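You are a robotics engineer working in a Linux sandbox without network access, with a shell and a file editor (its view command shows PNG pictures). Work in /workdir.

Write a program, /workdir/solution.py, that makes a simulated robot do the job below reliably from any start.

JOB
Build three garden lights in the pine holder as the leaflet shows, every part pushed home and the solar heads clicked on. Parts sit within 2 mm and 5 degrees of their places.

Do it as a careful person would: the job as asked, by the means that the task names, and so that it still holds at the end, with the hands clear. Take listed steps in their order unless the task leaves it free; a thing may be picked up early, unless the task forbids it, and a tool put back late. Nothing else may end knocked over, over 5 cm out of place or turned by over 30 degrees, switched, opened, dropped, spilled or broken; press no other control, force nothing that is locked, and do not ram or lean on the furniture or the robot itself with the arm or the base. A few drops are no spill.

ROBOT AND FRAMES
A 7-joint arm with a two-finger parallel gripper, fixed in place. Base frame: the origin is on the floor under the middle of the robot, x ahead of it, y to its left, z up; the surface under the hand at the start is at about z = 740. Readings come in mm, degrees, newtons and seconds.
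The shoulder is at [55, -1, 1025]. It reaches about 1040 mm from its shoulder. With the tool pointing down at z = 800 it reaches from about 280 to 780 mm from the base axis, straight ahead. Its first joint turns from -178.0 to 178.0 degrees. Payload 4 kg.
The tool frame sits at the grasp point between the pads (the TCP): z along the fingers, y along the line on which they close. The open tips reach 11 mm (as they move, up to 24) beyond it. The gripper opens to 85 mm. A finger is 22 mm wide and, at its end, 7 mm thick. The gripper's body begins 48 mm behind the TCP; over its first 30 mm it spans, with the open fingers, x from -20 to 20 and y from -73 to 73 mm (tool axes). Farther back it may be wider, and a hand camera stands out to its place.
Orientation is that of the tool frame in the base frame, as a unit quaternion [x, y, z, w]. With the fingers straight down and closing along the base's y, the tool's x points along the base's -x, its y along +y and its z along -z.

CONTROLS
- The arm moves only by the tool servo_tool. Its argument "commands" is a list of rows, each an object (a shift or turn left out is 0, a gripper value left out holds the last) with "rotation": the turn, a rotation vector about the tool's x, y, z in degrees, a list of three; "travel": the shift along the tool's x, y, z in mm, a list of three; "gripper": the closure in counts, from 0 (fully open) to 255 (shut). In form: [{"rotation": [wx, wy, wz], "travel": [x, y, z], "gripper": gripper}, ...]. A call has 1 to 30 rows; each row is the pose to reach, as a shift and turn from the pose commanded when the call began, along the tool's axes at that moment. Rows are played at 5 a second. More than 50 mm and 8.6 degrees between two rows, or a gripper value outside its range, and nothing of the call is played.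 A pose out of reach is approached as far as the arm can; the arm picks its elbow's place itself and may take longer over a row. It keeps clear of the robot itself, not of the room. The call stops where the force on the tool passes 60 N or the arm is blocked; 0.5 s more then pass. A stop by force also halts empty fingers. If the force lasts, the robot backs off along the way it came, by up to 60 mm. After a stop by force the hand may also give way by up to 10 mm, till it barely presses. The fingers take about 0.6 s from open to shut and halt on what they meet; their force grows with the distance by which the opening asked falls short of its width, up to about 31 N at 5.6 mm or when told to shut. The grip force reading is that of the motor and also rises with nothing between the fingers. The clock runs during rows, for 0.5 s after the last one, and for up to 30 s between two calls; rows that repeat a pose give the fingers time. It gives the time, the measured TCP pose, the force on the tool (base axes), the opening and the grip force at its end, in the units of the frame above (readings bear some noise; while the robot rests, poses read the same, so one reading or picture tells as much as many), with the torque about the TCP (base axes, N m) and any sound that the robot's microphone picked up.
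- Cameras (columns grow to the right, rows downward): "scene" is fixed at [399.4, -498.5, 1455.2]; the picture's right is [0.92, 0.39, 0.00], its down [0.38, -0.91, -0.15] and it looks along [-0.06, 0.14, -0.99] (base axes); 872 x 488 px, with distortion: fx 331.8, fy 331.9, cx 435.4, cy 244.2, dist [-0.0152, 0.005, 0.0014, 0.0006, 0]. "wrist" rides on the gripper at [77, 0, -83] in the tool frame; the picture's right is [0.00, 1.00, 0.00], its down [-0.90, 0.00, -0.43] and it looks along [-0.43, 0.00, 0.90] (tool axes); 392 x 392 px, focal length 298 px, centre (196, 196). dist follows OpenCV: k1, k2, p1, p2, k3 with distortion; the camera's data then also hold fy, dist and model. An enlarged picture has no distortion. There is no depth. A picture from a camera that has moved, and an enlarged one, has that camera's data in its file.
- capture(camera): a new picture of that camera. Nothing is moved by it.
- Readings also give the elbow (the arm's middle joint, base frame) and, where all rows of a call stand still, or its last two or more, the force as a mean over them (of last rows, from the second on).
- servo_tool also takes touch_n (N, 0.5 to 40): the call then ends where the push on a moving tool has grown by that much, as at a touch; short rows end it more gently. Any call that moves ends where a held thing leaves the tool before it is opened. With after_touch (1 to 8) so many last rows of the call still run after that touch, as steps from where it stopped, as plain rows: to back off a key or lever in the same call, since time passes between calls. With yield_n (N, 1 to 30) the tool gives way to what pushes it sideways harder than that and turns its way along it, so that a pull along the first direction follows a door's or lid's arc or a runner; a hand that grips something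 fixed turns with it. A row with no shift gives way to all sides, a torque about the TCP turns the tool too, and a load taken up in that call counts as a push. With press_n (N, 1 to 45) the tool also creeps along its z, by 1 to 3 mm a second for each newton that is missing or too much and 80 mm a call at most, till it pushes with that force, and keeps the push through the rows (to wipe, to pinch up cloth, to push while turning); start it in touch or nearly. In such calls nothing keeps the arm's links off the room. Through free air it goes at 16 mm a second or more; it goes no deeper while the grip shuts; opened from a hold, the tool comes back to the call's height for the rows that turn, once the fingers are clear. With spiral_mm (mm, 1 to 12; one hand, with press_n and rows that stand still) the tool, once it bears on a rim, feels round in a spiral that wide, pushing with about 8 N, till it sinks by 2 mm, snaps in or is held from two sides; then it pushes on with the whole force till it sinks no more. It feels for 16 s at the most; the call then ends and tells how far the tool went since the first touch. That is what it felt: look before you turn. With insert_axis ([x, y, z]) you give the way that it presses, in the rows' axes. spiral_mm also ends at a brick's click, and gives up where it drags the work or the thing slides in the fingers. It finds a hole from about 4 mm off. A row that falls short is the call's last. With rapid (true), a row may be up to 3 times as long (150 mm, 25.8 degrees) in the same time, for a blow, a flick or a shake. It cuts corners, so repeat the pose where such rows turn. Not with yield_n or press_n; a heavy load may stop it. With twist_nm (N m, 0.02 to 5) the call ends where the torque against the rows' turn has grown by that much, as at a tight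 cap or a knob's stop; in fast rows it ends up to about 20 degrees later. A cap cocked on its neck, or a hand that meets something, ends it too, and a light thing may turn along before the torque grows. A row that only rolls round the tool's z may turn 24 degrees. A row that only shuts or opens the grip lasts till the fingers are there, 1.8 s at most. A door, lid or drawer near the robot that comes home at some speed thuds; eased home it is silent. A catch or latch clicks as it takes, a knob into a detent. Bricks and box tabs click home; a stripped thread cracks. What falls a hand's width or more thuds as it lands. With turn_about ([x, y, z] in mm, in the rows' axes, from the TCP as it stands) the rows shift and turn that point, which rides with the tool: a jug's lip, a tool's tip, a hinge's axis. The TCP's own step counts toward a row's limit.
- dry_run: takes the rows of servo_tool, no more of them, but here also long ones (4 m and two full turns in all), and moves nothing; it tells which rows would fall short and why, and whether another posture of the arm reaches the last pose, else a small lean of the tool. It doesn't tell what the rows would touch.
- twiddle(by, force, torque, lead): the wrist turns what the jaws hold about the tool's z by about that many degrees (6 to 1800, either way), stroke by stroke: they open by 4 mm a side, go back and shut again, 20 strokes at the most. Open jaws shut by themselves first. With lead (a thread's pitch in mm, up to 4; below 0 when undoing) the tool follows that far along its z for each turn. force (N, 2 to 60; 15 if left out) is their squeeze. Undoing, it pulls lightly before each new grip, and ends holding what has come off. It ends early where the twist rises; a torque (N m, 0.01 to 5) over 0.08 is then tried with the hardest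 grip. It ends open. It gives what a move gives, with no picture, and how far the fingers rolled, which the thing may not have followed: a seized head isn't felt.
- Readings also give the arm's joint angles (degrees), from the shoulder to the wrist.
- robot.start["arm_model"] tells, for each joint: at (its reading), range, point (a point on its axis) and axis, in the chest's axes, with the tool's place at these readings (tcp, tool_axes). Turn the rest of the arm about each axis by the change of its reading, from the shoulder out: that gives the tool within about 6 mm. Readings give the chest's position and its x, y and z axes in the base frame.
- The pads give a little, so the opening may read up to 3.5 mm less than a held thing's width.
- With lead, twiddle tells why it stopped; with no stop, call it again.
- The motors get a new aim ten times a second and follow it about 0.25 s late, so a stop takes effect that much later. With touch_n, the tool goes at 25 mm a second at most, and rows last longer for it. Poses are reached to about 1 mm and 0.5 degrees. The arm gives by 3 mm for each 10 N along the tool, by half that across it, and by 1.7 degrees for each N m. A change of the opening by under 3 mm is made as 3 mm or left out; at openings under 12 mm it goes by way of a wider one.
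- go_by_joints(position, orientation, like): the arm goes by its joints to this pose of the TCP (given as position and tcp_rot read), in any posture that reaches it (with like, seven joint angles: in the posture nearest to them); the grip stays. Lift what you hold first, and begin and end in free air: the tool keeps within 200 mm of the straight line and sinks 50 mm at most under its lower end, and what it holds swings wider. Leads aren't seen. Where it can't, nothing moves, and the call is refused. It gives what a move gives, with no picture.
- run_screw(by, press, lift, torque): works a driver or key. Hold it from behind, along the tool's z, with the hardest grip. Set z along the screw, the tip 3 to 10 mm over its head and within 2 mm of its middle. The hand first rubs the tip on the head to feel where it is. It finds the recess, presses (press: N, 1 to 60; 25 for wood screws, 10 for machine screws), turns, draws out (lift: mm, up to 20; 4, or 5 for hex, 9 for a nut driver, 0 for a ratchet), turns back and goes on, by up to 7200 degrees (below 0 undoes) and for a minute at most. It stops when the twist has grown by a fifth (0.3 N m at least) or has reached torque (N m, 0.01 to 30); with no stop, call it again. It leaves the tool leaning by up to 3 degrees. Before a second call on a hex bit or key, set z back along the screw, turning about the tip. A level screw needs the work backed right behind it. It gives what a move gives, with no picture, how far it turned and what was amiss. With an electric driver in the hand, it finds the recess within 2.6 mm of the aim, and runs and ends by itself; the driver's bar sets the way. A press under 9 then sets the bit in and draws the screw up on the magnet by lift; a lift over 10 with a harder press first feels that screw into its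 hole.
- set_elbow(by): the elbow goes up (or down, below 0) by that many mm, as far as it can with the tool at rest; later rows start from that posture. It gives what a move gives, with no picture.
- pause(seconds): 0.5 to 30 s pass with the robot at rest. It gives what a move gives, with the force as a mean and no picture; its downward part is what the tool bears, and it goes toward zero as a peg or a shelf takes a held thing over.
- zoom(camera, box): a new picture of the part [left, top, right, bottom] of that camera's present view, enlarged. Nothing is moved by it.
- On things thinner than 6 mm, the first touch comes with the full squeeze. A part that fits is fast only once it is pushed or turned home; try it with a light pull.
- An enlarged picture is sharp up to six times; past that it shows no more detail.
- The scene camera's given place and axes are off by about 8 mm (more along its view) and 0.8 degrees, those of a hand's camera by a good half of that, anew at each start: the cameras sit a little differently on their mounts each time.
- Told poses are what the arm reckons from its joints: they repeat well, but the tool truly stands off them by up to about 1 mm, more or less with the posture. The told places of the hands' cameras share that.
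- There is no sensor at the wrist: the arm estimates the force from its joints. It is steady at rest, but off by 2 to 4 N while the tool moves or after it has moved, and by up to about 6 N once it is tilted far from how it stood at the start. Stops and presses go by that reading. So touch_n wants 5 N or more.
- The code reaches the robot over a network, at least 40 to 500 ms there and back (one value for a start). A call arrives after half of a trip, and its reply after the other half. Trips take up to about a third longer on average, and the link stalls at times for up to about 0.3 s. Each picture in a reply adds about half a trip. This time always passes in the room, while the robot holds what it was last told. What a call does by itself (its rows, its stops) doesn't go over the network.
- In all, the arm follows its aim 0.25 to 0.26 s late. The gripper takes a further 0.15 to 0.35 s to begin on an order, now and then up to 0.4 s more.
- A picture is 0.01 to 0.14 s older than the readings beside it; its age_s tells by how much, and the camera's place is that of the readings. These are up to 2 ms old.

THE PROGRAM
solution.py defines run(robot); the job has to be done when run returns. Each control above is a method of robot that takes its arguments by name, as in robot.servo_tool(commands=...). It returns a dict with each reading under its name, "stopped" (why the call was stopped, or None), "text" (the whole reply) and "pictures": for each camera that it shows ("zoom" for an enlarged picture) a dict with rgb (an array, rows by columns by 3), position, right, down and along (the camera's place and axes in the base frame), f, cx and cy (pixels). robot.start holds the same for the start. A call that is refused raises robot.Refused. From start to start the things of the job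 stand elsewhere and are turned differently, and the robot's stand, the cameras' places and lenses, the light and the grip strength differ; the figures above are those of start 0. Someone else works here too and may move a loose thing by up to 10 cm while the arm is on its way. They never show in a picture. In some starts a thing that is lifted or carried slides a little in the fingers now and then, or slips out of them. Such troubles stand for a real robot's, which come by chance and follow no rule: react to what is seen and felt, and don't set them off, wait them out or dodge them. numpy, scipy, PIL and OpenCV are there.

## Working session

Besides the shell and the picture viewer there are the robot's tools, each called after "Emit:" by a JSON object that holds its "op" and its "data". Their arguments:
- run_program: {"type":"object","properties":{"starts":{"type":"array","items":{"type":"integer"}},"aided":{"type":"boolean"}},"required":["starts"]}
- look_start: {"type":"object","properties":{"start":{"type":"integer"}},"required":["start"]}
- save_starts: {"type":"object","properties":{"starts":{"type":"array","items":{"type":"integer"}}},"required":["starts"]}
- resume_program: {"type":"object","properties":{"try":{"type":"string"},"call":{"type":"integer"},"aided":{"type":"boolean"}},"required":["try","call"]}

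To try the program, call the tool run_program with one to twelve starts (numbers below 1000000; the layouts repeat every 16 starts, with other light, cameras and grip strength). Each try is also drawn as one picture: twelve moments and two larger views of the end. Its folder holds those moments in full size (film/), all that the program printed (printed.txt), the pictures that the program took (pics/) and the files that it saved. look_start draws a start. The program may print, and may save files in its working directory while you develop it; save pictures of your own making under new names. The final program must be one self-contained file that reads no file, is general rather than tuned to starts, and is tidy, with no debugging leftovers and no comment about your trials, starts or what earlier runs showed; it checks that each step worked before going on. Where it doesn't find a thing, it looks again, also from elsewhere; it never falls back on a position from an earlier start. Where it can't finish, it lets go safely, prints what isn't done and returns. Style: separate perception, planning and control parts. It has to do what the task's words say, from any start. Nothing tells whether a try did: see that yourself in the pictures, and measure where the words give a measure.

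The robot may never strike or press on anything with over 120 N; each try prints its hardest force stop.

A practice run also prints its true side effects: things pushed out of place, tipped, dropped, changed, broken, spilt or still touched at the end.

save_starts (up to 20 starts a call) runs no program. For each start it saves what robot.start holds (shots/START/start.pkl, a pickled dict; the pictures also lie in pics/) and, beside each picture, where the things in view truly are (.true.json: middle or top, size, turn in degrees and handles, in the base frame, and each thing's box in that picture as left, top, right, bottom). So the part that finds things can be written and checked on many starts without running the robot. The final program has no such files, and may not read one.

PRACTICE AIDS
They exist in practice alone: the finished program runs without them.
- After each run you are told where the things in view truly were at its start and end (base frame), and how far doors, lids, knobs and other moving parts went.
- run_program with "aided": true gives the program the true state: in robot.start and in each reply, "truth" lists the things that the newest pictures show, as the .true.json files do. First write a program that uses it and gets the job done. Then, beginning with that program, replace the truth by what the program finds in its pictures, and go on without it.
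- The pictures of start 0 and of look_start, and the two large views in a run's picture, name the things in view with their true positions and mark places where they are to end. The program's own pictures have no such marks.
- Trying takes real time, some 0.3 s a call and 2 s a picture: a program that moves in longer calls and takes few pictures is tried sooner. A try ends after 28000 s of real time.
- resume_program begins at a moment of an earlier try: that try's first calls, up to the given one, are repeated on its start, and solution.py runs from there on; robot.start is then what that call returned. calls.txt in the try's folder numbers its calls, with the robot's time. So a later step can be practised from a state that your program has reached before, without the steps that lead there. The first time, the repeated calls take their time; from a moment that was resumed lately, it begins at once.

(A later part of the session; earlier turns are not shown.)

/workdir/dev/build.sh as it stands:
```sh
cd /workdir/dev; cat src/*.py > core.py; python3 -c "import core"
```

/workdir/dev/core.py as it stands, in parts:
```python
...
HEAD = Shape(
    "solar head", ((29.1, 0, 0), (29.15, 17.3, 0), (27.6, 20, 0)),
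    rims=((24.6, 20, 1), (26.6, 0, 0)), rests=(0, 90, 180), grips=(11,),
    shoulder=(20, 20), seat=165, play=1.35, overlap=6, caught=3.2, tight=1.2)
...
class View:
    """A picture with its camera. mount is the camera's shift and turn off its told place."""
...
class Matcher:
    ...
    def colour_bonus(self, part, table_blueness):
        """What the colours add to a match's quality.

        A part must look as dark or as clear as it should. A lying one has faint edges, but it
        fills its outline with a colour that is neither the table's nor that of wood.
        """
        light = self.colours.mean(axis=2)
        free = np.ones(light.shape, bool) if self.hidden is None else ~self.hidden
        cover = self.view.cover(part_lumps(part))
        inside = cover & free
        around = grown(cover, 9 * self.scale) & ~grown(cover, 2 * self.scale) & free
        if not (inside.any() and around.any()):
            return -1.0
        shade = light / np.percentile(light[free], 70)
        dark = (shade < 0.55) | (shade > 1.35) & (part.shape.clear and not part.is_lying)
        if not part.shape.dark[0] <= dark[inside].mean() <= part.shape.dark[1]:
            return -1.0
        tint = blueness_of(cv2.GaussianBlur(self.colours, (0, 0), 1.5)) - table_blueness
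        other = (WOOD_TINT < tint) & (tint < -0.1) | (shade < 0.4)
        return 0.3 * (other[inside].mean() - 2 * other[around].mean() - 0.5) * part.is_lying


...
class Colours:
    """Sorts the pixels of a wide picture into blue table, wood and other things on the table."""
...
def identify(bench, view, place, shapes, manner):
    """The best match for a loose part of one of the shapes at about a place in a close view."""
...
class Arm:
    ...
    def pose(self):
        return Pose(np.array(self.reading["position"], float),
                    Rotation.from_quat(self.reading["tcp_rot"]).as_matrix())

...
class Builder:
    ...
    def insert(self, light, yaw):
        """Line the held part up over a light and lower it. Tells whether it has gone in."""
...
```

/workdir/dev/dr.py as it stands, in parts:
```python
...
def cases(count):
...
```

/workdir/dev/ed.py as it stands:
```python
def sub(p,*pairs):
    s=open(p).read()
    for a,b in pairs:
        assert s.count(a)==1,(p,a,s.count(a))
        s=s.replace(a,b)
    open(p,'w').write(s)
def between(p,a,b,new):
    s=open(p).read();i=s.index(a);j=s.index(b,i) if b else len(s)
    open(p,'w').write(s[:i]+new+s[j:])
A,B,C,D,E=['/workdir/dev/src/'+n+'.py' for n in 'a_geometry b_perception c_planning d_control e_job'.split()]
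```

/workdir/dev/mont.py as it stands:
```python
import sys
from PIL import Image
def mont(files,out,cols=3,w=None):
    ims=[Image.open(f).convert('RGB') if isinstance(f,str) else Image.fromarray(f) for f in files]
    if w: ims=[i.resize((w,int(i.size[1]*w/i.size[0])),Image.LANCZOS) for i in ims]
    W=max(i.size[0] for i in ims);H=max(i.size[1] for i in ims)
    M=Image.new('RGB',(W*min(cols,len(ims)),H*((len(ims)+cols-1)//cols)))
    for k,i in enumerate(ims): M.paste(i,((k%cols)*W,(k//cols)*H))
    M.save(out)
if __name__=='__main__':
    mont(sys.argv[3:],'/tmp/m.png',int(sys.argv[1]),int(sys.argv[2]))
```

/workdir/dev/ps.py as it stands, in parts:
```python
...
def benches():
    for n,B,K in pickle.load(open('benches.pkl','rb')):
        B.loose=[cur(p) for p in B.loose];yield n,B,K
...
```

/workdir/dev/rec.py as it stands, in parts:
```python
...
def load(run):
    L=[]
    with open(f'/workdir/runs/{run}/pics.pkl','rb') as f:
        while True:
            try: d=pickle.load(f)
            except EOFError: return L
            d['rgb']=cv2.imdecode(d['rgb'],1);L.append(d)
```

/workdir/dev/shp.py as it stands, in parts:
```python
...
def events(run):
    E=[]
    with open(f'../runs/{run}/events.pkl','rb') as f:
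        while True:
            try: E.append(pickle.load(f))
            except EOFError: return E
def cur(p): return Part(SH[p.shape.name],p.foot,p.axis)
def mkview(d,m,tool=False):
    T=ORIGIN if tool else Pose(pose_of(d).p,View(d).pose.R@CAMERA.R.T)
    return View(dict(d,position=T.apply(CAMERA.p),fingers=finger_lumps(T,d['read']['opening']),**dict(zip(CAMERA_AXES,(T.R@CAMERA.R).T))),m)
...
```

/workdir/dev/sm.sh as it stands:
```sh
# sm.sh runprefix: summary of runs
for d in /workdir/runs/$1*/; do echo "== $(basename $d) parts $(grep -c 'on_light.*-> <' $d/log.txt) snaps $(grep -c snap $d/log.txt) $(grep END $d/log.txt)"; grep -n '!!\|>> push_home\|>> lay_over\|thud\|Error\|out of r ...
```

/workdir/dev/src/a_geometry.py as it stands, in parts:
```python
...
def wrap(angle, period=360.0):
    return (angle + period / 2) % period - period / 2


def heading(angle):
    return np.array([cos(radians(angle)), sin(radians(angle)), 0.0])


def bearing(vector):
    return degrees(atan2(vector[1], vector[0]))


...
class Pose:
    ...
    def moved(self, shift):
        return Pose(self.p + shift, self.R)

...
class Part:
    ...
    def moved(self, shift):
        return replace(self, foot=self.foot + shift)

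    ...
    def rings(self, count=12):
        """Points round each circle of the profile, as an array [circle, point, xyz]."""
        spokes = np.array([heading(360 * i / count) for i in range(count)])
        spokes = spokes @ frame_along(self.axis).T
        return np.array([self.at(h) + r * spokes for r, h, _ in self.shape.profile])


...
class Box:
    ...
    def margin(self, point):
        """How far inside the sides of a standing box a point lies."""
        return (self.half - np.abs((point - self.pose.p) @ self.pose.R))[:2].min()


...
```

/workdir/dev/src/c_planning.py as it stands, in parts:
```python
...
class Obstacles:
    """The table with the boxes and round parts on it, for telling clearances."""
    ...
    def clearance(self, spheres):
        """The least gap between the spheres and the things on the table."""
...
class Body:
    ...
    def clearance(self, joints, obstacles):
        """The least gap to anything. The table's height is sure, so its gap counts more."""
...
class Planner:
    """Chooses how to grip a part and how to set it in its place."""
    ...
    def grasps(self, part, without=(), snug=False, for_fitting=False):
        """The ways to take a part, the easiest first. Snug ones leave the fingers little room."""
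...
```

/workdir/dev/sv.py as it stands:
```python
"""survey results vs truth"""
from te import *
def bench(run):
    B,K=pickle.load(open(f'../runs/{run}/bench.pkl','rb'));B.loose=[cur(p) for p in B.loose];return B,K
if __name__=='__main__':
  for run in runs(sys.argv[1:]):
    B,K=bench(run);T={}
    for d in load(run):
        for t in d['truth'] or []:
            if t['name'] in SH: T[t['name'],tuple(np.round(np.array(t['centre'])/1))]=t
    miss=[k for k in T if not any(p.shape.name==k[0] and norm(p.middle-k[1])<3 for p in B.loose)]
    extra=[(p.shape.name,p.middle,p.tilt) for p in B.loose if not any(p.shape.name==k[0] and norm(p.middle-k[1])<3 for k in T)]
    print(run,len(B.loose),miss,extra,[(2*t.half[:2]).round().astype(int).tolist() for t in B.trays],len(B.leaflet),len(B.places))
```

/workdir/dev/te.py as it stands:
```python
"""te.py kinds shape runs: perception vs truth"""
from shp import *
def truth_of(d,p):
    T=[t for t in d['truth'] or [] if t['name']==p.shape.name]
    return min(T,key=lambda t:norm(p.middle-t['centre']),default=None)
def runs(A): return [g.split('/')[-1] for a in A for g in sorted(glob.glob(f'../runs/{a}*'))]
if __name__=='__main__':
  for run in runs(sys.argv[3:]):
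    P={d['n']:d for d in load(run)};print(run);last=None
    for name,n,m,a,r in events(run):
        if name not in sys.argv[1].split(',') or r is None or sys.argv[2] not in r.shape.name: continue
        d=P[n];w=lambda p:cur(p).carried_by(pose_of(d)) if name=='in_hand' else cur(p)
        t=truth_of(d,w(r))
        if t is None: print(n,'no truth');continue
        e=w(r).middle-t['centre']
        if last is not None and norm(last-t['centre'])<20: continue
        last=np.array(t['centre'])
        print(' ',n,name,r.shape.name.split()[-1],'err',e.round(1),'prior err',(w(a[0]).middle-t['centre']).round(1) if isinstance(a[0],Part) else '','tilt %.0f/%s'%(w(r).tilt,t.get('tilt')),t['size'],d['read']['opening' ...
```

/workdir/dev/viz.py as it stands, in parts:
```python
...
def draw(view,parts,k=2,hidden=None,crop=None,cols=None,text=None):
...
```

```bash
cd /workdir/dev; cat rp.py; cat > ul2.py <<'E'
from ps import *
np.set_printoptions(precision=1,suppress=True)
BS={n:B for n,B,K in benches()}
for run in runs(sys.argv[1:]):
    L=load(run);P={d['n']:d for d in L};B=BS[int(run.split('start')[1])%16];seen=[]
    tb=np.median([Colours(View(d)).table_blueness for d in [d for d in L if d['cam']=='wrist'][:5]])
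    for name,n,m,a,r in events(run):
        if name!='identify' or a[1]!=1: continue
        d=P[n];key=np.r_[a[0],d['read']['position']]
        if any(norm(key-k)<30 for k in seen): continue
        T=[t for t in d['truth'] if 'lens' in t['name'] and (t.get('tilt') or 0)>10 and norm((t['centre']-a[0])[:2])<40]
        if not T: continue
        seen.append(key);B.loose=[];B.missed=[];B.table_blueness=tb
        x=identify(B,mkview(d,m),a[0],[LENS,HEAD],TOPPLED)
        print(run[-2:],n,'true tilt',T[0]['tilt'],'->',x.part and x.part.shape.name[-4:],'q%.2f'%x.quality,x.part and round(x.part.tilt),x.part and x.part.middle-T[0]['centre'])
E
(python3 ul2.py 025_start85 025_start86 > /tmp/a.txt & python3 ul2.py 025_start87 025_start88 024 > /tmp/b.txt; wait); cat /tmp/a.txt /tmp/b.txt; nproc
```

```text
"""rp.py kinds shape runs: replay Eyes methods on stored pictures against truth"""
from te import *
class FE(Eyes):
    def __init__(s,d,m): s.d,s.mount=d,m
    def close_up(s,place,reach,in_tool=False): return mkview(s.d,s.mount,in_tool)
def curl(l):
    L=Light(l.hole);L.parts=[cur(p) for p in l.parts];return L
def conv(x): return cur(x) if isinstance(x,Part) else curl(x) if isinstance(x,Light) else x
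Q=[];r0=Matcher.refine
def rf(s,*a): r=r0(s,*a);Q.append(r);return r
Matcher.refine=rf
def replay(kinds,shape,R):
  for run in runs(R):
    P={d['n']:d for d in load(run)};E=events(run)
    for e0,(name,n,m,a,r) in zip(E,E[1:]):
        if name not in kinds: continue
        a=[conv(x) for x in a];sh=a[0].shape if isinstance(a[0],Part) else a[0].needs
        if shape not in sh.name: continue
        d=P[n];Q.clear();r=getattr(FE(d,m),name)(*a);r=r[0] if isinstance(r,tuple) else r
        if r is None: yield run,n,name,sh,None,max(q.quality for q in Q),0,0;continue
        q=[x.quality for x in Q if x.part.foot is r.foot][0]
        w=r.carried_by(pose_of(d)) if name=='in_hand' else r;t=truth_of(d,w)
        if t is not None and (name!='in_hand' or d['read']['opening']<sh.width+5): yield run,n,name,sh,w.middle-t['centre'],q,w.tilt,t.get('tilt')
if __name__=='__main__':
    D=collections.defaultdict(list)
    for run,n,name,sh,e,q,tl,tt in replay(sys.argv[1].split(','),sys.argv[2],sys.argv[3:]):
        if e is None or abs(e).max()>1.6: print(run,n,name,sh.name,e,'q%.2f tilt %.0f/%s'%(q,tl,tt))
        if e is not None: D[name,sh.name].append([*e,q])
    for k in sorted(D): A=np.array(D[k]);print(*k,len(A),'mean',A[:,:3].mean(0),'sd',A[:,:3].std(0),'q',np.percentile(A[:,3],[0,50]))
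85 226 true tilt 180 -> lens q0.67 180 [ 0.   0.2 -0.5]
85 236 true tilt 180 -> lens q0.66 180 [-0.1  0.3 -0.5]
86 171 true tilt 86 -> lens q0.51 85 [0.7 4.  0.9]
86 260 true tilt 180 -> lens q0.34 85 [ 4.3 -3.7  1.9]
86 266 true tilt 180 -> lens q0.69 180 [ 0.2  1.3 -0.4]
86 312 true tilt 180 -> lens q0.62 180 [ 0.3  1.6 -0.5]
87 165 true tilt 85 -> lens q0.57 84 [ 0.  -0.7 -0.2]
87 254 true tilt 180 -> lens q0.62 180 [-0.3 -0.2 -0.5]
87 258 true tilt 180 -> lens q0.65 180 [-0.3 -0.3 -0.5]
87 285 true tilt 180 -> lens q0.47 180 [-0.2 -0.2 -0.5]
87 289 true tilt 180 -> lens q0.65 180 [-0.2 -0.4 -0.5]
87 293 true tilt 180 -> lens q0.61 180 [-0.3 -0.4 -0.5]
87 657 true tilt 180 -> head q0.25 90 [ 7.4 -6.5  6.1]
87 721 true tilt 180 -> head q0.26 90 [13.1 -4.6  6.1]
87 782 true tilt 180 -> None q0.00 None None
87 821 true tilt 180 -> head q0.22 90 [-2.   3.2  6.2]
87 1073 true tilt 180 -> head q0.26 90 [15.4 -5.2  6.2]
77 197 true tilt 85 -> lens q0.66 85 [-0.7  0.6 -0.2]
77 203 true tilt 85 -> lens q0.61 85 [-0.6  0.4 -0.1]
77 212 true tilt 85 -> lens q0.51 84 [ 7.2  1.1 -0.2]
78 229 true tilt 86 -> lens q0.75 85 [-0.2  0.1  0.8]
78 267 true tilt 86 -> lens q0.70 85 [0.2 0.3 0.8]
78 276 true tilt 86 -> lens q0.70 85 [ 0.8 -0.3  0.9]
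85 201 true tilt 86 -> lens q0.63 85 [3.9 3.6 0.9]
85 211 true tilt 86 -> lens q0.63 84 [-4.7 -5.   0.8]
85 219 true tilt 86 -> lens q0.58 85 [2.7 3.5 0.9]
86 168 true tilt 85 -> lens q0.78 85 [ 0.  0. -0.]
86 175 true tilt 85 -> lens q0.57 85 [ 1.1  0.2 -0.2]
86 184 true tilt 85 -> lens q0.73 85 [ 0.7  0.6 -0.1]
86 192 true tilt 85 -> lens q0.63 85 [ 1.1  0.4 -0.2]
86 202 true tilt 85 -> lens q0.57 85 [ 1.4  0.4 -0.1]
86 204 true tilt 85 -> lens q0.53 85 [ 1.4  0.5 -0.1]
86 263 true tilt 85 -> lens q0.56 84 [ 0.5 -0.1 -0.2]
86 274 true tilt 85 -> lens q0.57 84 [ 0.9  0.2 -0.2]
86 832 true tilt 85 -> lens q0.66 85 [ 0.9  0.7 -0.1]
2
```

```bash
cd /workdir/dev; (timeout 550 python3 rp.py locate,on_light lens 022 025 > /tmp/a.txt 2>&1 & timeout 550 python3 rp.py in_hand lens 022 > /tmp/b.txt 2>&1; wait); cat /tmp/a.txt /tmp/b.txt | cut -c1-170
```

```text
022_start64 490 locate ribbed lens None q0.13 tilt 0/0
022_start64 601 locate ribbed lens [ 0.71 -0.39  1.76] q0.80 tilt 0/0
022_start70 586 locate ribbed lens [-0.53  0.99  1.62] q0.88 tilt 1/0
022_start73 582 on_light ribbed lens [ 0.98  0.02 -2.16] q0.71 tilt 0/1
022_start74 526 locate ribbed lens None q0.10 tilt 0/0
025_start85 742 locate ribbed lens None q0.19 tilt 0/0
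025_start85 756 locate ribbed lens None q0.20 tilt 0/0
025_start85 770 locate ribbed lens None q0.20 tilt 0/0
025_start85 785 locate ribbed lens None q0.19 tilt 0/0
025_start85 799 locate ribbed lens None q0.19 tilt 0/0
025_start85 814 locate ribbed lens None q0.21 tilt 0/0
025_start85 829 locate ribbed lens None q0.20 tilt 0/0
025_start86 170 locate ribbed lens None q0.37 tilt 0/0
locate ribbed lens 79 mean [-0.    0.02  0.81] sd [0.5  0.47 0.34] q [0.59 0.8 ]
on_light ribbed lens 31 mean [ 0.05 -0.07  0.04] sd [0.61 0.44 0.64] q [0.65 0.7 ]
in_hand ribbed lens 48 mean [-0.17 -0.02  0.6 ] sd [0.65 0.47 0.52] q [0.56 0.68]
```

Emit:
{"op": "run_program", "data": {"starts": [85,86,87,89], "aided": true}}

```text
start 85: the program ran to its end; ended at 1957 s after 1082 calls; force stops 0; side effects: none; picture: runs/026_start85/film.png
truly, at the start (base frame, mm): ground spike middle [504.0, 363.0, 773.0], turned -91.0 degrees; steel stem middle [644.0, 360.0, 802.0], turned -91.0 degrees; reflector base middle [824.0, -370.0, 777.0], turned 107.0 degrees; ribbed lens middle [424.0, -227.0, 762.0], turned -75.0 degrees; ground spike middle [502.0, 293.0, 773.0], turned -91.0 degrees; steel stem middle [642.0, 290.0, 802.0], turned -91.0 degrees; reflector base middle [663.0, -121.0, 777.0], turned 126.0 degrees; ribbed lens middle [549.0, -91.0, 762.0], turned 11.0 degrees; ground spike middle [500.0, 223.0, 773.0], turned -91.0 degrees; steel stem middle [641.0, 220.0, 802.0], turned -91.0 degrees; reflector base middle [564.0, -322.0, 777.0], turned 12.0 degrees; ribbed lens middle [543.0, -205.0, 762.0], turned -166.0 degrees; solar head middle [423.0, -426.0, 750.0], turned -134.0 degrees; solar head middle [543.0, -527.0, 750.0], turned 91.0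 degrees; solar head middle [447.0, -107.0, 750.0], turned 64.0 degrees; parts board middle [557.0, 292.0, 756.0], turned -91.0 degrees
truly, at the end (base frame, mm): ground spike middle [605.0, -51.0, 794.0], turned 60.0 degrees; steel stem middle [605.0, 61.0, 870.0], turned -121.0 degrees; reflector base middle [605.0, -159.0, 935.0], turned 137.0 degrees; ribbed lens middle [605.0, -159.0, 964.0], turned -100.0 degrees; ground spike middle [604.0, -159.0, 794.0], turned 57.0 degrees; steel stem middle [604.0, -159.0, 870.0], turned -136.0 degrees; reflector base middle [605.0, 61.0, 935.0], turned 157.0 degrees; ribbed lens middle [605.0, 61.0, 963.0], turned 12.0 degrees; ground spike middle [605.0, 61.0, 794.0], turned -147.0 degrees; steel stem middle [605.0, -51.0, 870.0], turned -107.0 degrees; reflector base middle [605.0, -51.0, 935.0], turned 45.0 degrees; ribbed lens middle [605.0, -51.0, 963.0], turned -136.0 degrees; solar head middle [605.0, -159.0, 990.0], turned -90.0 degrees; solar head middle [605.0, -51.0, 990.0], turned 90.0 degrees; solar head middle [605.0, 61.0, 990.0], turned 90.0 degrees
Setback: the ribbed lens is not between the fingers.
Setback: the ribbed lens is not where it was.
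The lights are built.

start 86: the program ran to its end; ended at 1847 s after 1064 calls; force stops 0; side effects: none; picture: runs/026_start86/film.png
truly, at the start (base frame, mm): ground spike middle [66.0, 584.0, 773.0], turned -16.0 degrees; steel stem middle [104.0, 720.0, 802.0], turned -16.0 degrees; reflector base middle [558.0, 102.0, 777.0], turned -132.0 degrees; ribbed lens middle [517.0, 217.0, 762.0], turned 145.0 degrees; ground spike middle [134.0, 565.0, 773.0], turned -16.0 degrees; steel stem middle [172.0, 701.0, 802.0], turned -16.0 degrees; reflector base middle [436.0, 336.0, 777.0], turned 37.0 degrees; ribbed lens middle [506.0, 50.0, 762.0], turned -35.0 degrees; ground spike middle [201.0, 547.0, 773.0], turned -16.0 degrees; steel stem middle [239.0, 682.0, 802.0], turned -16.0 degrees; reflector base middle [579.0, 11.0, 777.0], turned -144.0 degrees; ribbed lens middle [881.0, 190.0, 762.0], turned 139.0 degrees; solar head middle [655.0, 482.0, 750.0], turned 141.0 degrees; solar head middle [311.0, 326.0, 750.0], turned 175.0 degrees; solar head middle [702.0, -82.0, 750.0], turned 116.0 degrees; dish block middle [686.0, 233.0, 751.0], turned -45.0 degrees
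truly, at the end (base frame, mm): ground spike middle [505.0, 350.0, 794.0], turned 102.0 degrees; steel stem middle [351.0, 505.0, 870.0], turned -46.0 degrees; reflector base middle [505.0, 350.0, 935.0], turned -102.0 degrees; ribbed lens middle [351.0, 505.0, 963.0], turned 173.0 degrees; ground spike middle [351.0, 505.0, 794.0], turned 57.0 degrees; steel stem middle [428.0, 428.0, 870.0], turned -60.0 degrees; reflector base middle [351.0, 505.0, 935.0], turned 66.0 degrees; ribbed lens middle [506.0, 350.0, 963.0], turned -10.0 degrees; ground spike middle [428.0, 428.0, 794.0], turned 28.0 degrees; steel stem middle [505.0, 350.0, 870.0], turned -45.0 degrees; reflector base middle [428.0, 428.0, 935.0], turned -68.0 degrees; ribbed lens middle [428.0, 428.0, 963.0], turned 169.0 degrees; solar head middle [428.0, 428.0, 990.0], turned 135.0 degrees; solar head middle [351.0, 505.0, 990.0], turned 134.0 degrees; solar head middle [506.0, 350.0, 990.0], turned 135.0 degrees
The lights are built.

start 87: the program ran to its end; ended at 1582 s after 722 calls; force stops 0; side effects: none; picture: runs/026_start87/film.png
truly, at the start (base frame, mm): ground spike middle [552.0, -194.0, 773.0], turned -124.0 degrees; steel stem middle [669.0, -271.0, 802.0], turned -124.0 degrees; reflector base middle [33.0, -841.0, 777.0], turned -105.0 degrees; ribbed lens middle [275.0, -410.0, 762.0], turned 161.0 degrees; ground spike middle [513.0, -252.0, 773.0], turned -124.0 degrees; steel stem middle [631.0, -330.0, 802.0], turned -124.0 degrees; reflector base middle [338.0, -672.0, 777.0], turned 21.0 degrees; ribbed lens middle [171.0, -625.0, 762.0], turned -165.0 degrees; ground spike middle [475.0, -310.0, 773.0], turned -124.0 degrees; steel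 stem middle [592.0, -388.0, 802.0], turned -124.0 degrees; reflector base middle [376.0, -863.0, 777.0], turned -92.0 degrees; ribbed lens middle [188.0, -449.0, 762.0], turned 114.0 degrees; solar head middle [68.0, -648.0, 750.0], turned 38.0 degrees; solar head middle [131.0, -705.0, 750.0], turned 134.0 degrees; solar head middle [-45.0, -733.0, 750.0], turned 179.0 degrees; parts board middle [560.0, -283.0, 756.0], turned -124.0 degrees
truly, at the end (base frame, mm): ground spike middle [315.0, -611.0, 794.0], turned 37.0 degrees; steel stem middle [393.0, -534.0, 870.0], turned 175.0 degrees; reflector base middle [471.0, -456.0, 935.0], turned -60.0 degrees; ribbed lens middle [275.0, -410.0, 762.0], turned 161.0 degrees; ground spike middle [393.0, -534.0, 794.0], turned 125.0 degrees; steel stem middle [470.0, -456.0, 870.0], turned -139.0 degrees; reflector base middle [298.0, -681.0, 763.0], turned 108.0 degrees; ribbed lens middle [148.0, -572.0, 763.0], turned 115.0 degrees; ground spike middle [470.0, -455.0, 794.0], turned 126.0 degrees; steel stem middle [315.0, -611.0, 870.0], turned -168.0 degrees; reflector base middle [315.0, -611.0, 935.0], turned -67.0 degrees; ribbed lens middle [188.0, -449.0, 762.0], turned 114.0 degrees; solar head middle [365.0, -656.0, 750.0], turned -159.0 degrees; solar head middle [131.0, -705.0, 750.0], turned 134.0 degrees; solar head middle [-45.0, -733.0, 750.0], turned 179.0 degrees
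preparing solar head Setback('the arm was stopped on its way')
Setback: the arm was stopped on its way.
Setback: no reflector base can be taken.
Setback: no reflector base can be taken.
Setback: no reflector base can be taken.
Setback: no reflector base can be taken.
Setback: no reflector base can be taken.
Setback: no reflector base can be taken.
Setback: no reflector base can be taken.
Not done: the ribbed lens of light 1, the solar head of light 1, the reflector base of light 2, the ribbed lens of light 2, the solar head of light 2, the ribbed lens of light 3, the solar head of light 3.

start 89: the program ran to its end; ended at 2345 s after 1229 calls; force stops 0; side effects: none; picture: runs/026_start89/film.png
truly, at the start (base frame, mm): ground spike middle [703.0, -22.0, 773.0], turned -132.0 degrees; steel stem middle [807.0, -117.0, 802.0], turned -132.0 degrees; reflector base middle [381.0, -693.0, 777.0], turned -74.0 degrees; ribbed lens middle [428.0, -554.0, 762.0], turned 45.0 degrees; ground spike middle [656.0, -74.0, 773.0], turned -132.0 degrees; steel stem middle [760.0, -168.0, 802.0], turned -132.0 degrees; reflector base middle [25.0, -676.0, 777.0], turned -122.0 degrees; ribbed lens middle [101.0, -482.0, 762.0], turned 17.0 degrees; ground spike middle [609.0, -126.0, 773.0], turned -132.0 degrees; steel stem middle [713.0, -220.0, 802.0], turned -132.0 degrees; reflector base middle [279.0, -438.0, 777.0], turned 2.0 degrees; ribbed lens middle [118.0, -729.0, 762.0], turned 133.0 degrees; solar head middle [359.0, -262.0, 750.0], turned 86.0 degrees; solar head middle [487.0, -471.0, 750.0], turned -8.0 degrees; solar head middle [207.0, -497.0, 750.0], turned -130.0 degrees
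truly, at the end (base frame, mm): ground spike middle [464.0, -392.0, 794.0], turned 36.0 degrees; steel stem middle [541.0, -314.0, 870.0], turned -146.0 degrees; reflector base middle [464.0, -392.0, 935.0], turned -57.0 degrees; ribbed lens middle [541.0, -314.0, 963.0], turned 76.0 degrees; ground spike middle [541.0, -314.0, 794.0], turned 80.0 degrees; steel stem middle [464.0, -392.0, 870.0], turned -160.0 degrees; reflector base middle [385.0, -470.0, 935.0], turned -157.0 degrees; ribbed lens middle [385.0, -470.0, 963.0], turned 99.0 degrees; ground spike middle [385.0, -470.0, 794.0], turned 35.0 degrees; steel stem middle [385.0, -470.0, 870.0], turned -176.0 degrees; reflector base middle [541.0, -314.0, 935.0], turned 32.0 degrees; ribbed lens middle [464.0, -392.0, 963.0], turned -157.0 degrees; solar head middle [464.0, -392.0, 990.0], turned 46.0 degrees; solar head middle [541.0, -314.0, 990.0], turned -135.0 degrees; solar head middle [385.0, -470.0, 990.0], turned -135.0 degrees
Setback: the arm could not rise.
Setback: the reflector base is not where it was.
Setback: the ribbed lens is not between the fingers.
Setback: the arm was stopped on its way.
Setback: the arm could not rise.
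Setback: the arm was stopped on its way.
The lights are built.
```

```bash
cd /workdir/dev; cp core.py keep/core_026.py; sh sm.sh 026_start87 200 | head -30; sh sm.sh 026_start89 200 | head -50
```

```text
== 026_start87 parts 8 snaps 0 END real 1442 sim 1582.2
70:>> lay_over 
77:#85 go_by_ t 153.3 [497.3, -536.5, 931.6] the held thing left the tool; the commanded pose is now the  {'heard': 'thud'}
78:!! lay_over the arm was stopped on its way
110:>> lay_over 
149:>> lay_over 
189:>> lay_over 
634:#568 go_by_ t 1177.0 [371.1, -854.1, 911.9] the held thing left the tool; the commanded pose is now the  {'heard': 'thud'}
635:!! insert the arm was stopped on its way
670:>> lay_over 
753:!! fetch no reflector base can be taken
775:!! fetch no reflector base can be taken
787:!! fetch no reflector base can be taken
801:!! fetch no reflector base can be taken
815:!! fetch no reflector base can be taken
827:!! fetch no reflector base can be taken
839:!! fetch no reflector base can be taken
== 026_start89 parts 15 snaps 3 END real 2067 sim 2344.6
71:>> lay_over 
108:>> lay_over 
136:>> lay_over 
171:>> lay_over 
210:>> lay_over 
568:!! fetch the arm could not rise
718:>> lay_over 
738:!! fetch the reflector base is not where it was
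828:!! fetch the ribbed lens is not between the fingers
868:!! insert the arm was stopped on its way
1006:>> lay_over 
1223:>> lay_over 
1259:!! fetch the arm could not rise
1296:>> lay_over 
1298:!! lay_over the arm was stopped on its way
1333:>> lay_over 
1368:>> lay_over 
```

View /workdir/runs/026_start87/film.png

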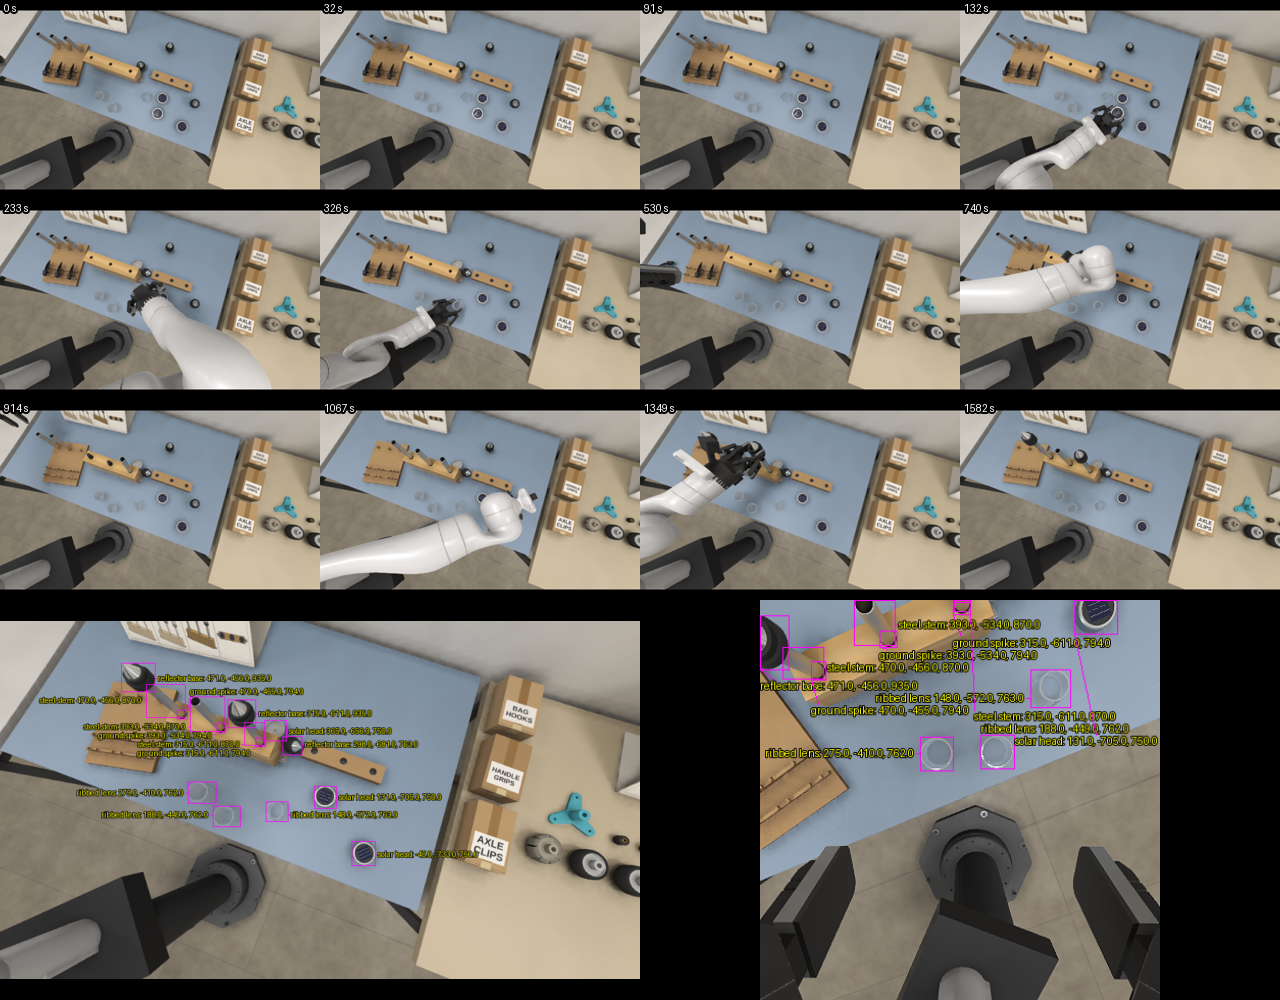

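```bash
cd /workdir/dev; sed -n 753,775p ../runs/026_start87/log.txt | grep 'identify\|loose\|next_grasp' | cut -c1-420; cat > v1.py <<'E'
from te import *
from viz import draw
from mont import mont
run=sys.argv[1];c=np.array(eval(sys.argv[2]));ims=[];seen=[]
P={d['n']:d for d in load(run)}
for name,n,m,a,r in events(run)[::-1]:
    if name=='identify' and norm(a[0][:2]-c)<50:
        d=P[n];k=np.array(d['read']['position'])
        if any(norm(k-s)<30 for s in seen): continue
        seen.append(k);ims.append(draw(mkview(d,m),[cur(r)] if r else [],1.4,text=str(n)))
mont(ims[:3],'/tmp/m.png',3)
E
rm -f /tmp/m.png; python3 v1.py 026_start87 298,-681; cat dr.py dr.sh ps.py
```

```text
  = identify 1 [ 378.6 -650.2  770. ] -> q0.57<lens m[ 362.5 -648.6  762.5] t0.0 y87> head180:0.61 lens0:0.57 lens180:0.47 3.0s
  = identify 1 [ 278.7 -699.4  770. ] -> q0.72<base m[ 298.4 -681.   763.2] t59.4 y-143> base59:0.67 lens84:0.47 base60:0.46 8.0s
  = identify 1 [ 378.6 -650.2  770. ] -> q0.53<head m[ 364.6 -655.8  750. ] t180.0 y165> head180:0.61 head0:0.43 head90:0.36 0.6s
  = identify 2 [ 378.6 -650.2  770. ] -> q0.58<head m[ 360.6 -652.   767.3] t130.6 y-101> head177:0.60 head164:0.59 head154:0.56 8.1s
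   loose <lens m[ 274.8 -410.1  762.5] t0.1 y150> <head m[ 130.9 -705.1  749.8] t0.3 y-118> <head m[ -45.2 -734.   749.9] t0.2 y-133> <lens m[ 147.8 -572.5  762.5] t179.9 y141> <lens m[ 187.8 -449.4  762.5] t0.1 y75> <base m[ 298.4 -681.   763.2] t59.4 y-143> <head m[ 360.6 -652.   767.3] t130.6 y-101>
  = next_grasp <light[ 392.6 -533.5  815.2] 2> -> None  2.3s
"""offline: planning after a part has come to rest at a random place"""
from ps import *
import copy as cp
def cases(count):
    rng=np.random.default_rng(1);BS=list(benches())
    for c in range(count):
        n,B0,K=BS[c%16];B=cp.copy(B0);B.lights=[Light(l.hole) for l in B0.lights]
        i=rng.integers(5);shape=STEPS[i];k=rng.integers(3)
        same=[p for p in B0.loose if p.shape is shape];org=same[rng.integers(3)]
        lv=[i+1]*3;lv[k]=i;fill(B,lv)
        B.loose=[p for p in B0.loose if STEPS.index(p.shape)>i]
        ob=Planner(K,B).obstacles()
        while True:
            u=max(0,rng.uniform(-.3,.9));xy=(org.middle*(1-u)+B.lights[k].hole*u+rng.normal(0,50,3))*LEVEL
            tops=[t.top for t in B.trays if t.margin(xy)>15];level=max(tops,default=TABLE_Z)
            tl=[t for t in shape.rests if t>0 or shape in(LENS,HEAD)]
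            p=resting(shape,tl[rng.integers(len(tl))],rng.uniform(0,360),level).moved(xy)
            r=p.rings(16);pts=np.concatenate([r[1:]*s+r[:-1]*(1-s) for s in np.linspace(0,1,6)]).reshape(-1,3)
            if ob.clearance(np.column_stack([pts,0*pts[:,0]]))>-.01: break
        B.loose.append(p);yield c,n,B,K,p
def solve(B,K,p):
    P=Planner(K,B);out=[];light=P.next_light();need=light.needs
    for _ in range(7):
        g=P.next_grasp(light)
        if g is None: return False,out
        s=g.part.shape;B.loose=[o for o in B.loose if norm(o.middle-g.part.middle)>1]
        se=P.seating(g.held,light) if s is need else None
        if se is None or se.cost==np.inf:
            h=P.lay_overs(g.held.shape,light)(g.held);out.append(f'[{s.name[-4:]} g{g.cost:.0f} l{h.cost:.0f} t{h.part.tilt:.0f}]')
            if h.cost==np.inf: return False,out
            B.note(h.part)
        else: return True,out+[f'{g.cost:.0f}/{se.cost:.0f}']
    return False,out
if __name__=='__main__':
    sel=eval(sys.argv[1])
    for c,n,B,K,p in cases(max(sel)+1):
        if c not in sel: continue
        h=((p.middle-B.holder.pose.p)@B.holder.pose.R)[:2].round().astype(int).tolist()
        nb=min([norm((o.middle-p.middle)[:2]) for o in B.loose if o is not p],default=999)
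        tr=max(t.margin(p.middle) for t in B.trays);ng=len(Planner(K,B).grasps(p))
        t=time.process_time();ok,out=solve(B,K,p)
        print(c,'ok' if ok else 'FAIL',f'L{n}',p.shape.name[-4:],f't{p.tilt:.0f} r{norm((p.middle-K.shoulder)[:2]):.0f} a{wrap(bearing(p.axis)-bearing(p.middle-K.shoulder)):.0f} h{h} ah{wrap(bearing(p.axis)-B.yaw):.0f} nb{nb:.0f} tray{tr:.0f} ng{ng}',*out,f'{time.process_time()-t:.0f}s',flush=True)
export OMP_NUM_THREADS=1 OPENBLAS_NUM_THREADS=1; python3 dr.py "list($1)[0::2]" > /tmp/d1.txt 2>&1 & python3 dr.py "list($1)[1::2]" > /tmp/d2.txt 2>&1; wait; sort -n /tmp/d1.txt /tmp/d2.txt > /tmp/d.txt; grep -c ' ok ' /tmp/d.txt; grep -v ' ok ' /tmp/d.txt
"""offline: worst-case graspability of each part"""
from sv import *
import time,dbg
def benches():
    for n,B,K in pickle.load(open('benches.pkl','rb')):
        B.loose=[cur(p) for p in B.loose];yield n,B,K
def fill(B,levels):
    for l,k in zip(B.lights,levels):
        l.parts=[]
        for _ in range(k): l.parts.append(l.seat())
if __name__=='__main__':
  for n,B,K in benches():
    if len(sys.argv)>1 and str(n) not in sys.argv[1:]: continue
    P=Planner(K,B);out=[]
    for i,shape in enumerate(STEPS):
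        for p in [p for p in B.loose if p.shape is shape]:
            cs=[];gs=[]
            if min(norm((p.middle-l.hole)[:2]) for l in B.lights)>110: continue
            for lv in ((0,0,0),(i,i,i),(i+1,)*3):
                fill(B,lv);g=P.grasps(p);cs.append(round(g[0].cost) if g else 999);gs.append(dbg.fmt(g[0].pose).split(']')[1] if g else '')
            if max(cs)>15: out.append(f'{shape.name.split()[-1]}{((p.middle-B.holder.pose.p)@B.holder.pose.R)[:2].round().astype(int).tolist()} r{norm(p.middle[:2]-K.shoulder[:2]):.0f} t{p.tilt:.0f} {cs} {gs[1:]}')
    print(n,f'holder r{norm(B.holder.pose.p[:2]-K.shoulder[:2]):.0f} a{wrap(B.yaw-bearing(B.holder.pose.p-K.shoulder)):.0f}','; '.join(out),flush=True)
```

View /tmp/m.png

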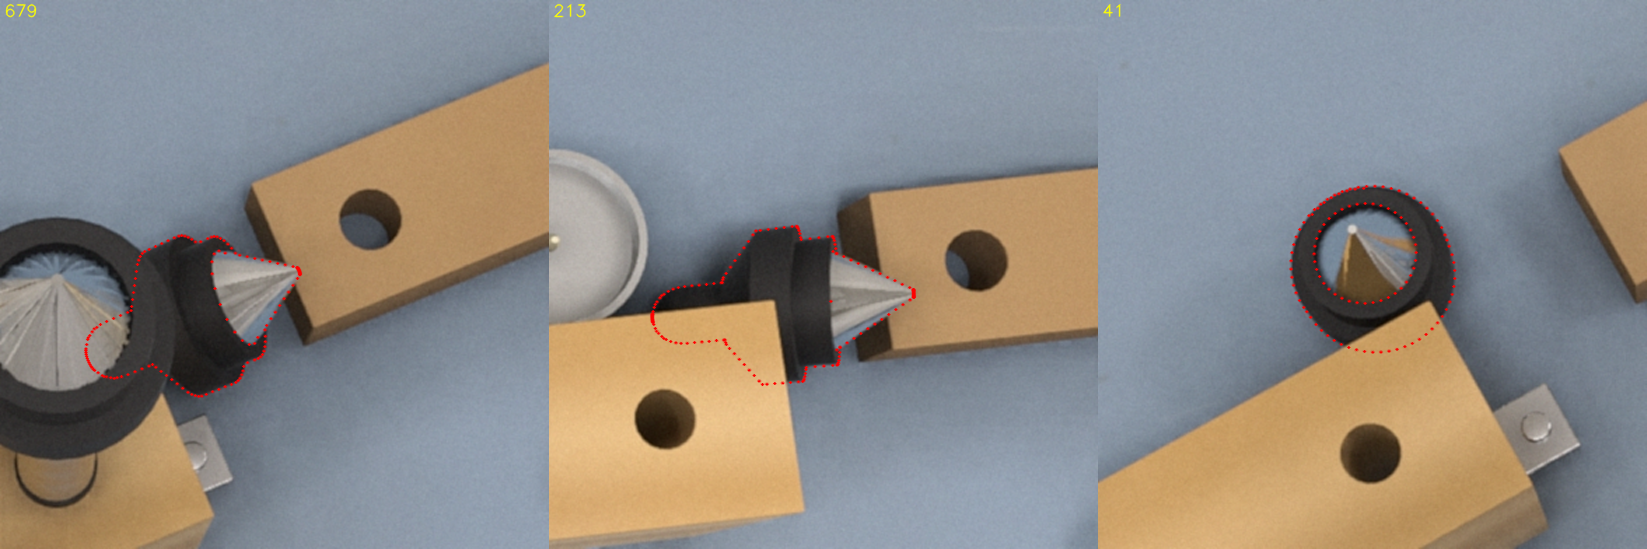

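```bash
cd /workdir/dev; cat > /tmp/e.py <<'E'
import sys; sys.path.insert(0,'/workdir/dev')
from ed import *
sub(B,("""        A part must look as dark or as clear as it should. A lying one has faint edges, but it
        fills its outline with a colour that is neither the table's nor that of wood.
""","""        A part must look as dark or as clear as it should. A toppled one has faint edges, but it
        fills its outline with a colour that is neither the table's nor that of wood.
"""),
("""        if not part.shape.dark[0] <= dark[inside].mean() <= part.shape.dark[1]:
            return -1.0
""","""        panel_down = part.shape is HEAD and part.tilt > 135
        least, most = (0, 0.2) if panel_down else part.shape.dark
        if not least <= dark[inside].mean() <= most:
            return -1.0
        if not (part.is_lying or panel_down):
            return 0.0
"""),
("""other[around].mean() - 0.5) * part.is_lying""","""other[around].mean() - 0.5)"""))
E
python3 /tmp/e.py; ./build.sh; sed -e "s/'lens' in t\['name'\] and (t.get('tilt') or 0)>10/'head' in t['name']/; s/T\[0\]\['tilt'\]/T[0].get('tilt')/" ul2.py > ul3.py; export OMP_NUM_THREADS=1 OPENBLAS_NUM_THREADS=1; (timeout 570 python3 ul3.py 026_start85 026_start86 025_start88 > /tmp/a.txt & timeout 570 python3 ul3.py 026_start87 026_start89 025_start87 > /tmp/b.txt; wait); cat /tmp/a.txt /tmp/b.txt | awk '{k=$5" "$7" "$9; q=substr($8,2); n[k]++; if(!(k in lo)||q<lo[k])lo[k]=q; if(q>hi[k])hi[k]=q; ex[k]=$1":"$2} END{for(k in n) print k,n[k],lo[k],hi[k],ex[k]}' | sort
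```

```text
0 head 0 17 0.69 0.86 87:702
0 lens 85 1 0.41 0.41 86:43
180 head 0 1 0.38 0.38 87:678
180 head 180 10 0.57 0.88 89:1122
90 head 90 2 0.90 0.92 89:1069
91 head 90 5 0.68 0.93 87:104
```

```bash
cd /workdir/dev; python3 - <<'E'
s=open('ps.py').read()
s=s.replace("B.loose=[cur(p) for p in B.loose];yield","B.loose=[cur(p) for p in B.loose];B.unclear=[];B.missed=[];yield")
open('ps.py','w').write(s)
E
cat > jam.py <<'E'
"""offline: parts that have rolled until they touch something; keeps those without a grasp"""
from dr import *
def skin(p):
    r=p.rings(16);pts=np.concatenate([r[1:]*s+r[:-1]*(1-s) for s in np.linspace(0,1,6)]).reshape(-1,3);return np.column_stack([pts,0*pts[:,0]])
def jams(count):
    rng=np.random.default_rng(2)
    for c,n,B,K,p in cases(count):
        B.loose.pop();ob=Obstacles(B.furniture+B.trays,[]);ob2=Obstacles([],B.loose)
        d=heading(bearing(p.axis)+rng.choice([90,-90])) if p.is_lying else heading(rng.uniform(0,360))
        if p.lowest>741: continue
        for s in range(150):
            q=p.moved(d)
            if ob2.clearance(skin(q))<0: break
            if ob.clearance(skin(q))<0: B.loose.append(p);yield c,n,B,K,p;break
            p=q
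def tell(c,n,B,K,p):
    h=((p.middle-B.holder.pose.p)@B.holder.pose.R)[:2].round().astype(int).tolist()
    return f'{c} L{n} {p.shape.name[-4:]} t{p.tilt:.0f} r{norm((p.middle-K.shoulder)[:2]):.0f} h{h} ah{wrap(bearing(p.axis)-B.yaw):.0f} tray{max(t.margin(p.middle) for t in B.trays):.0f} leaf{Obstacles(B.leaflet,[]).clearance(skin(p)):.0f}'
if __name__=='__main__':
    N=0
    for j,(c,n,B,K,p) in enumerate(jams(500)):
        if j%2!=int(sys.argv[1]): continue
        N+=1
        if not Planner(K,B).grasps(p,B.loose,snug=True): print(tell(c,n,B,K,p),flush=True)
    print('of',N)
E
export OMP_NUM_THREADS=1 OPENBLAS_NUM_THREADS=1; (timeout 570 python3 jam.py 0 > /tmp/a.txt 2>&1 & timeout 570 python3 jam.py 1 > /tmp/b.txt 2>&1; wait); sort -n /tmp/a.txt /tmp/b.txt
```

```text
of 71
of 71
19 L3 stem t90 r621 h[63, 50] ah169 tray-142 leaf103
73 L9 lens t84 r528 h[-151, 54] ah-151 tray-72 leaf273
79 L15 head t90 r565 h[47, -61] ah-152 tray-216 leaf77
84 L4 base t114 r539 h[157, -50] ah-131 tray-70 leaf294
87 L7 stem t90 r826 h[-126, 213] ah170 tray-118 leaf0
115 L3 head t90 r696 h[-38, 134] ah-148 tray-243 leaf1
118 L6 lens t0 r623 h[115, 56] ah45 tray-89 leaf174
135 L7 pike t101 r574 h[-81, -42] ah-14 tray-112 leaf262
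144 L0 head t90 r502 h[102, 60] ah174 tray-151 leaf257
149 L5 pike t84 r526 h[222, 48] ah70 tray-20 leaf111
156 L12 pike t84 r440 h[-117, -71] ah125 tray-109 leaf209
180 L4 base t114 r839 h[-7, 275] ah-160 tray-209 leaf0
199 L7 stem t90 r847 h[-433, 183] ah-159 tray-135 leaf0
200 L8 base t114 r631 h[-88, -55] ah-9 tray-116 leaf127
213 L5 head t90 r487 h[9, 60] ah1 tray-213 leaf139
224 L0 head t90 r539 h[-79, 51] ah65 tray-183 leaf297
268 L12 head t90 r438 h[2, -57] ah-50 tray-204 leaf201
269 L13 base t60 r532 h[-127, 55] ah10 tray-77 leaf297
292 L4 base t60 r762 h[-132, 188] ah-149 tray-177 leaf0
321 L1 pike t101 r497 h[-240, -73] ah-92 tray-10 leaf175
330 L10 head t90 r496 h[100, 59] ah41 tray-94 leaf248
340 L4 base t60 r630 h[112, 55] ah179 tray-91 leaf184
349 L13 lens t84 r614 h[-73, -62] ah162 tray-131 leaf197
353 L1 pike t101 r493 h[-165, -45] ah8 tray-80 leaf191
355 L3 head t90 r625 h[41, 58] ah-139 tray-164 leaf103
399 L15 head t90 r559 h[66, -58] ah-44 tray-197 leaf82
403 L3 stem t90 r632 h[-257, 32] ah89 tray-16 leaf49
421 L5 base t114 r715 h[-8, -167] ah-138 tray-196 leaf0
452 L4 head t90 r628 h[-77, 60] ah35 tray-204 leaf121
459 L11 stem t90 r841 h[340, -189] ah-7 tray-98 leaf0
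465 L1 base t114 r798 h[-7, 285] ah-126 tray-213 leaf1
468 L4 pike t101 r607 h[-205, 10] ah-47 tray-68 leaf162
485 L5 pike t101 r497 h[92, 50] ah-16 tray-149 leaf137
```

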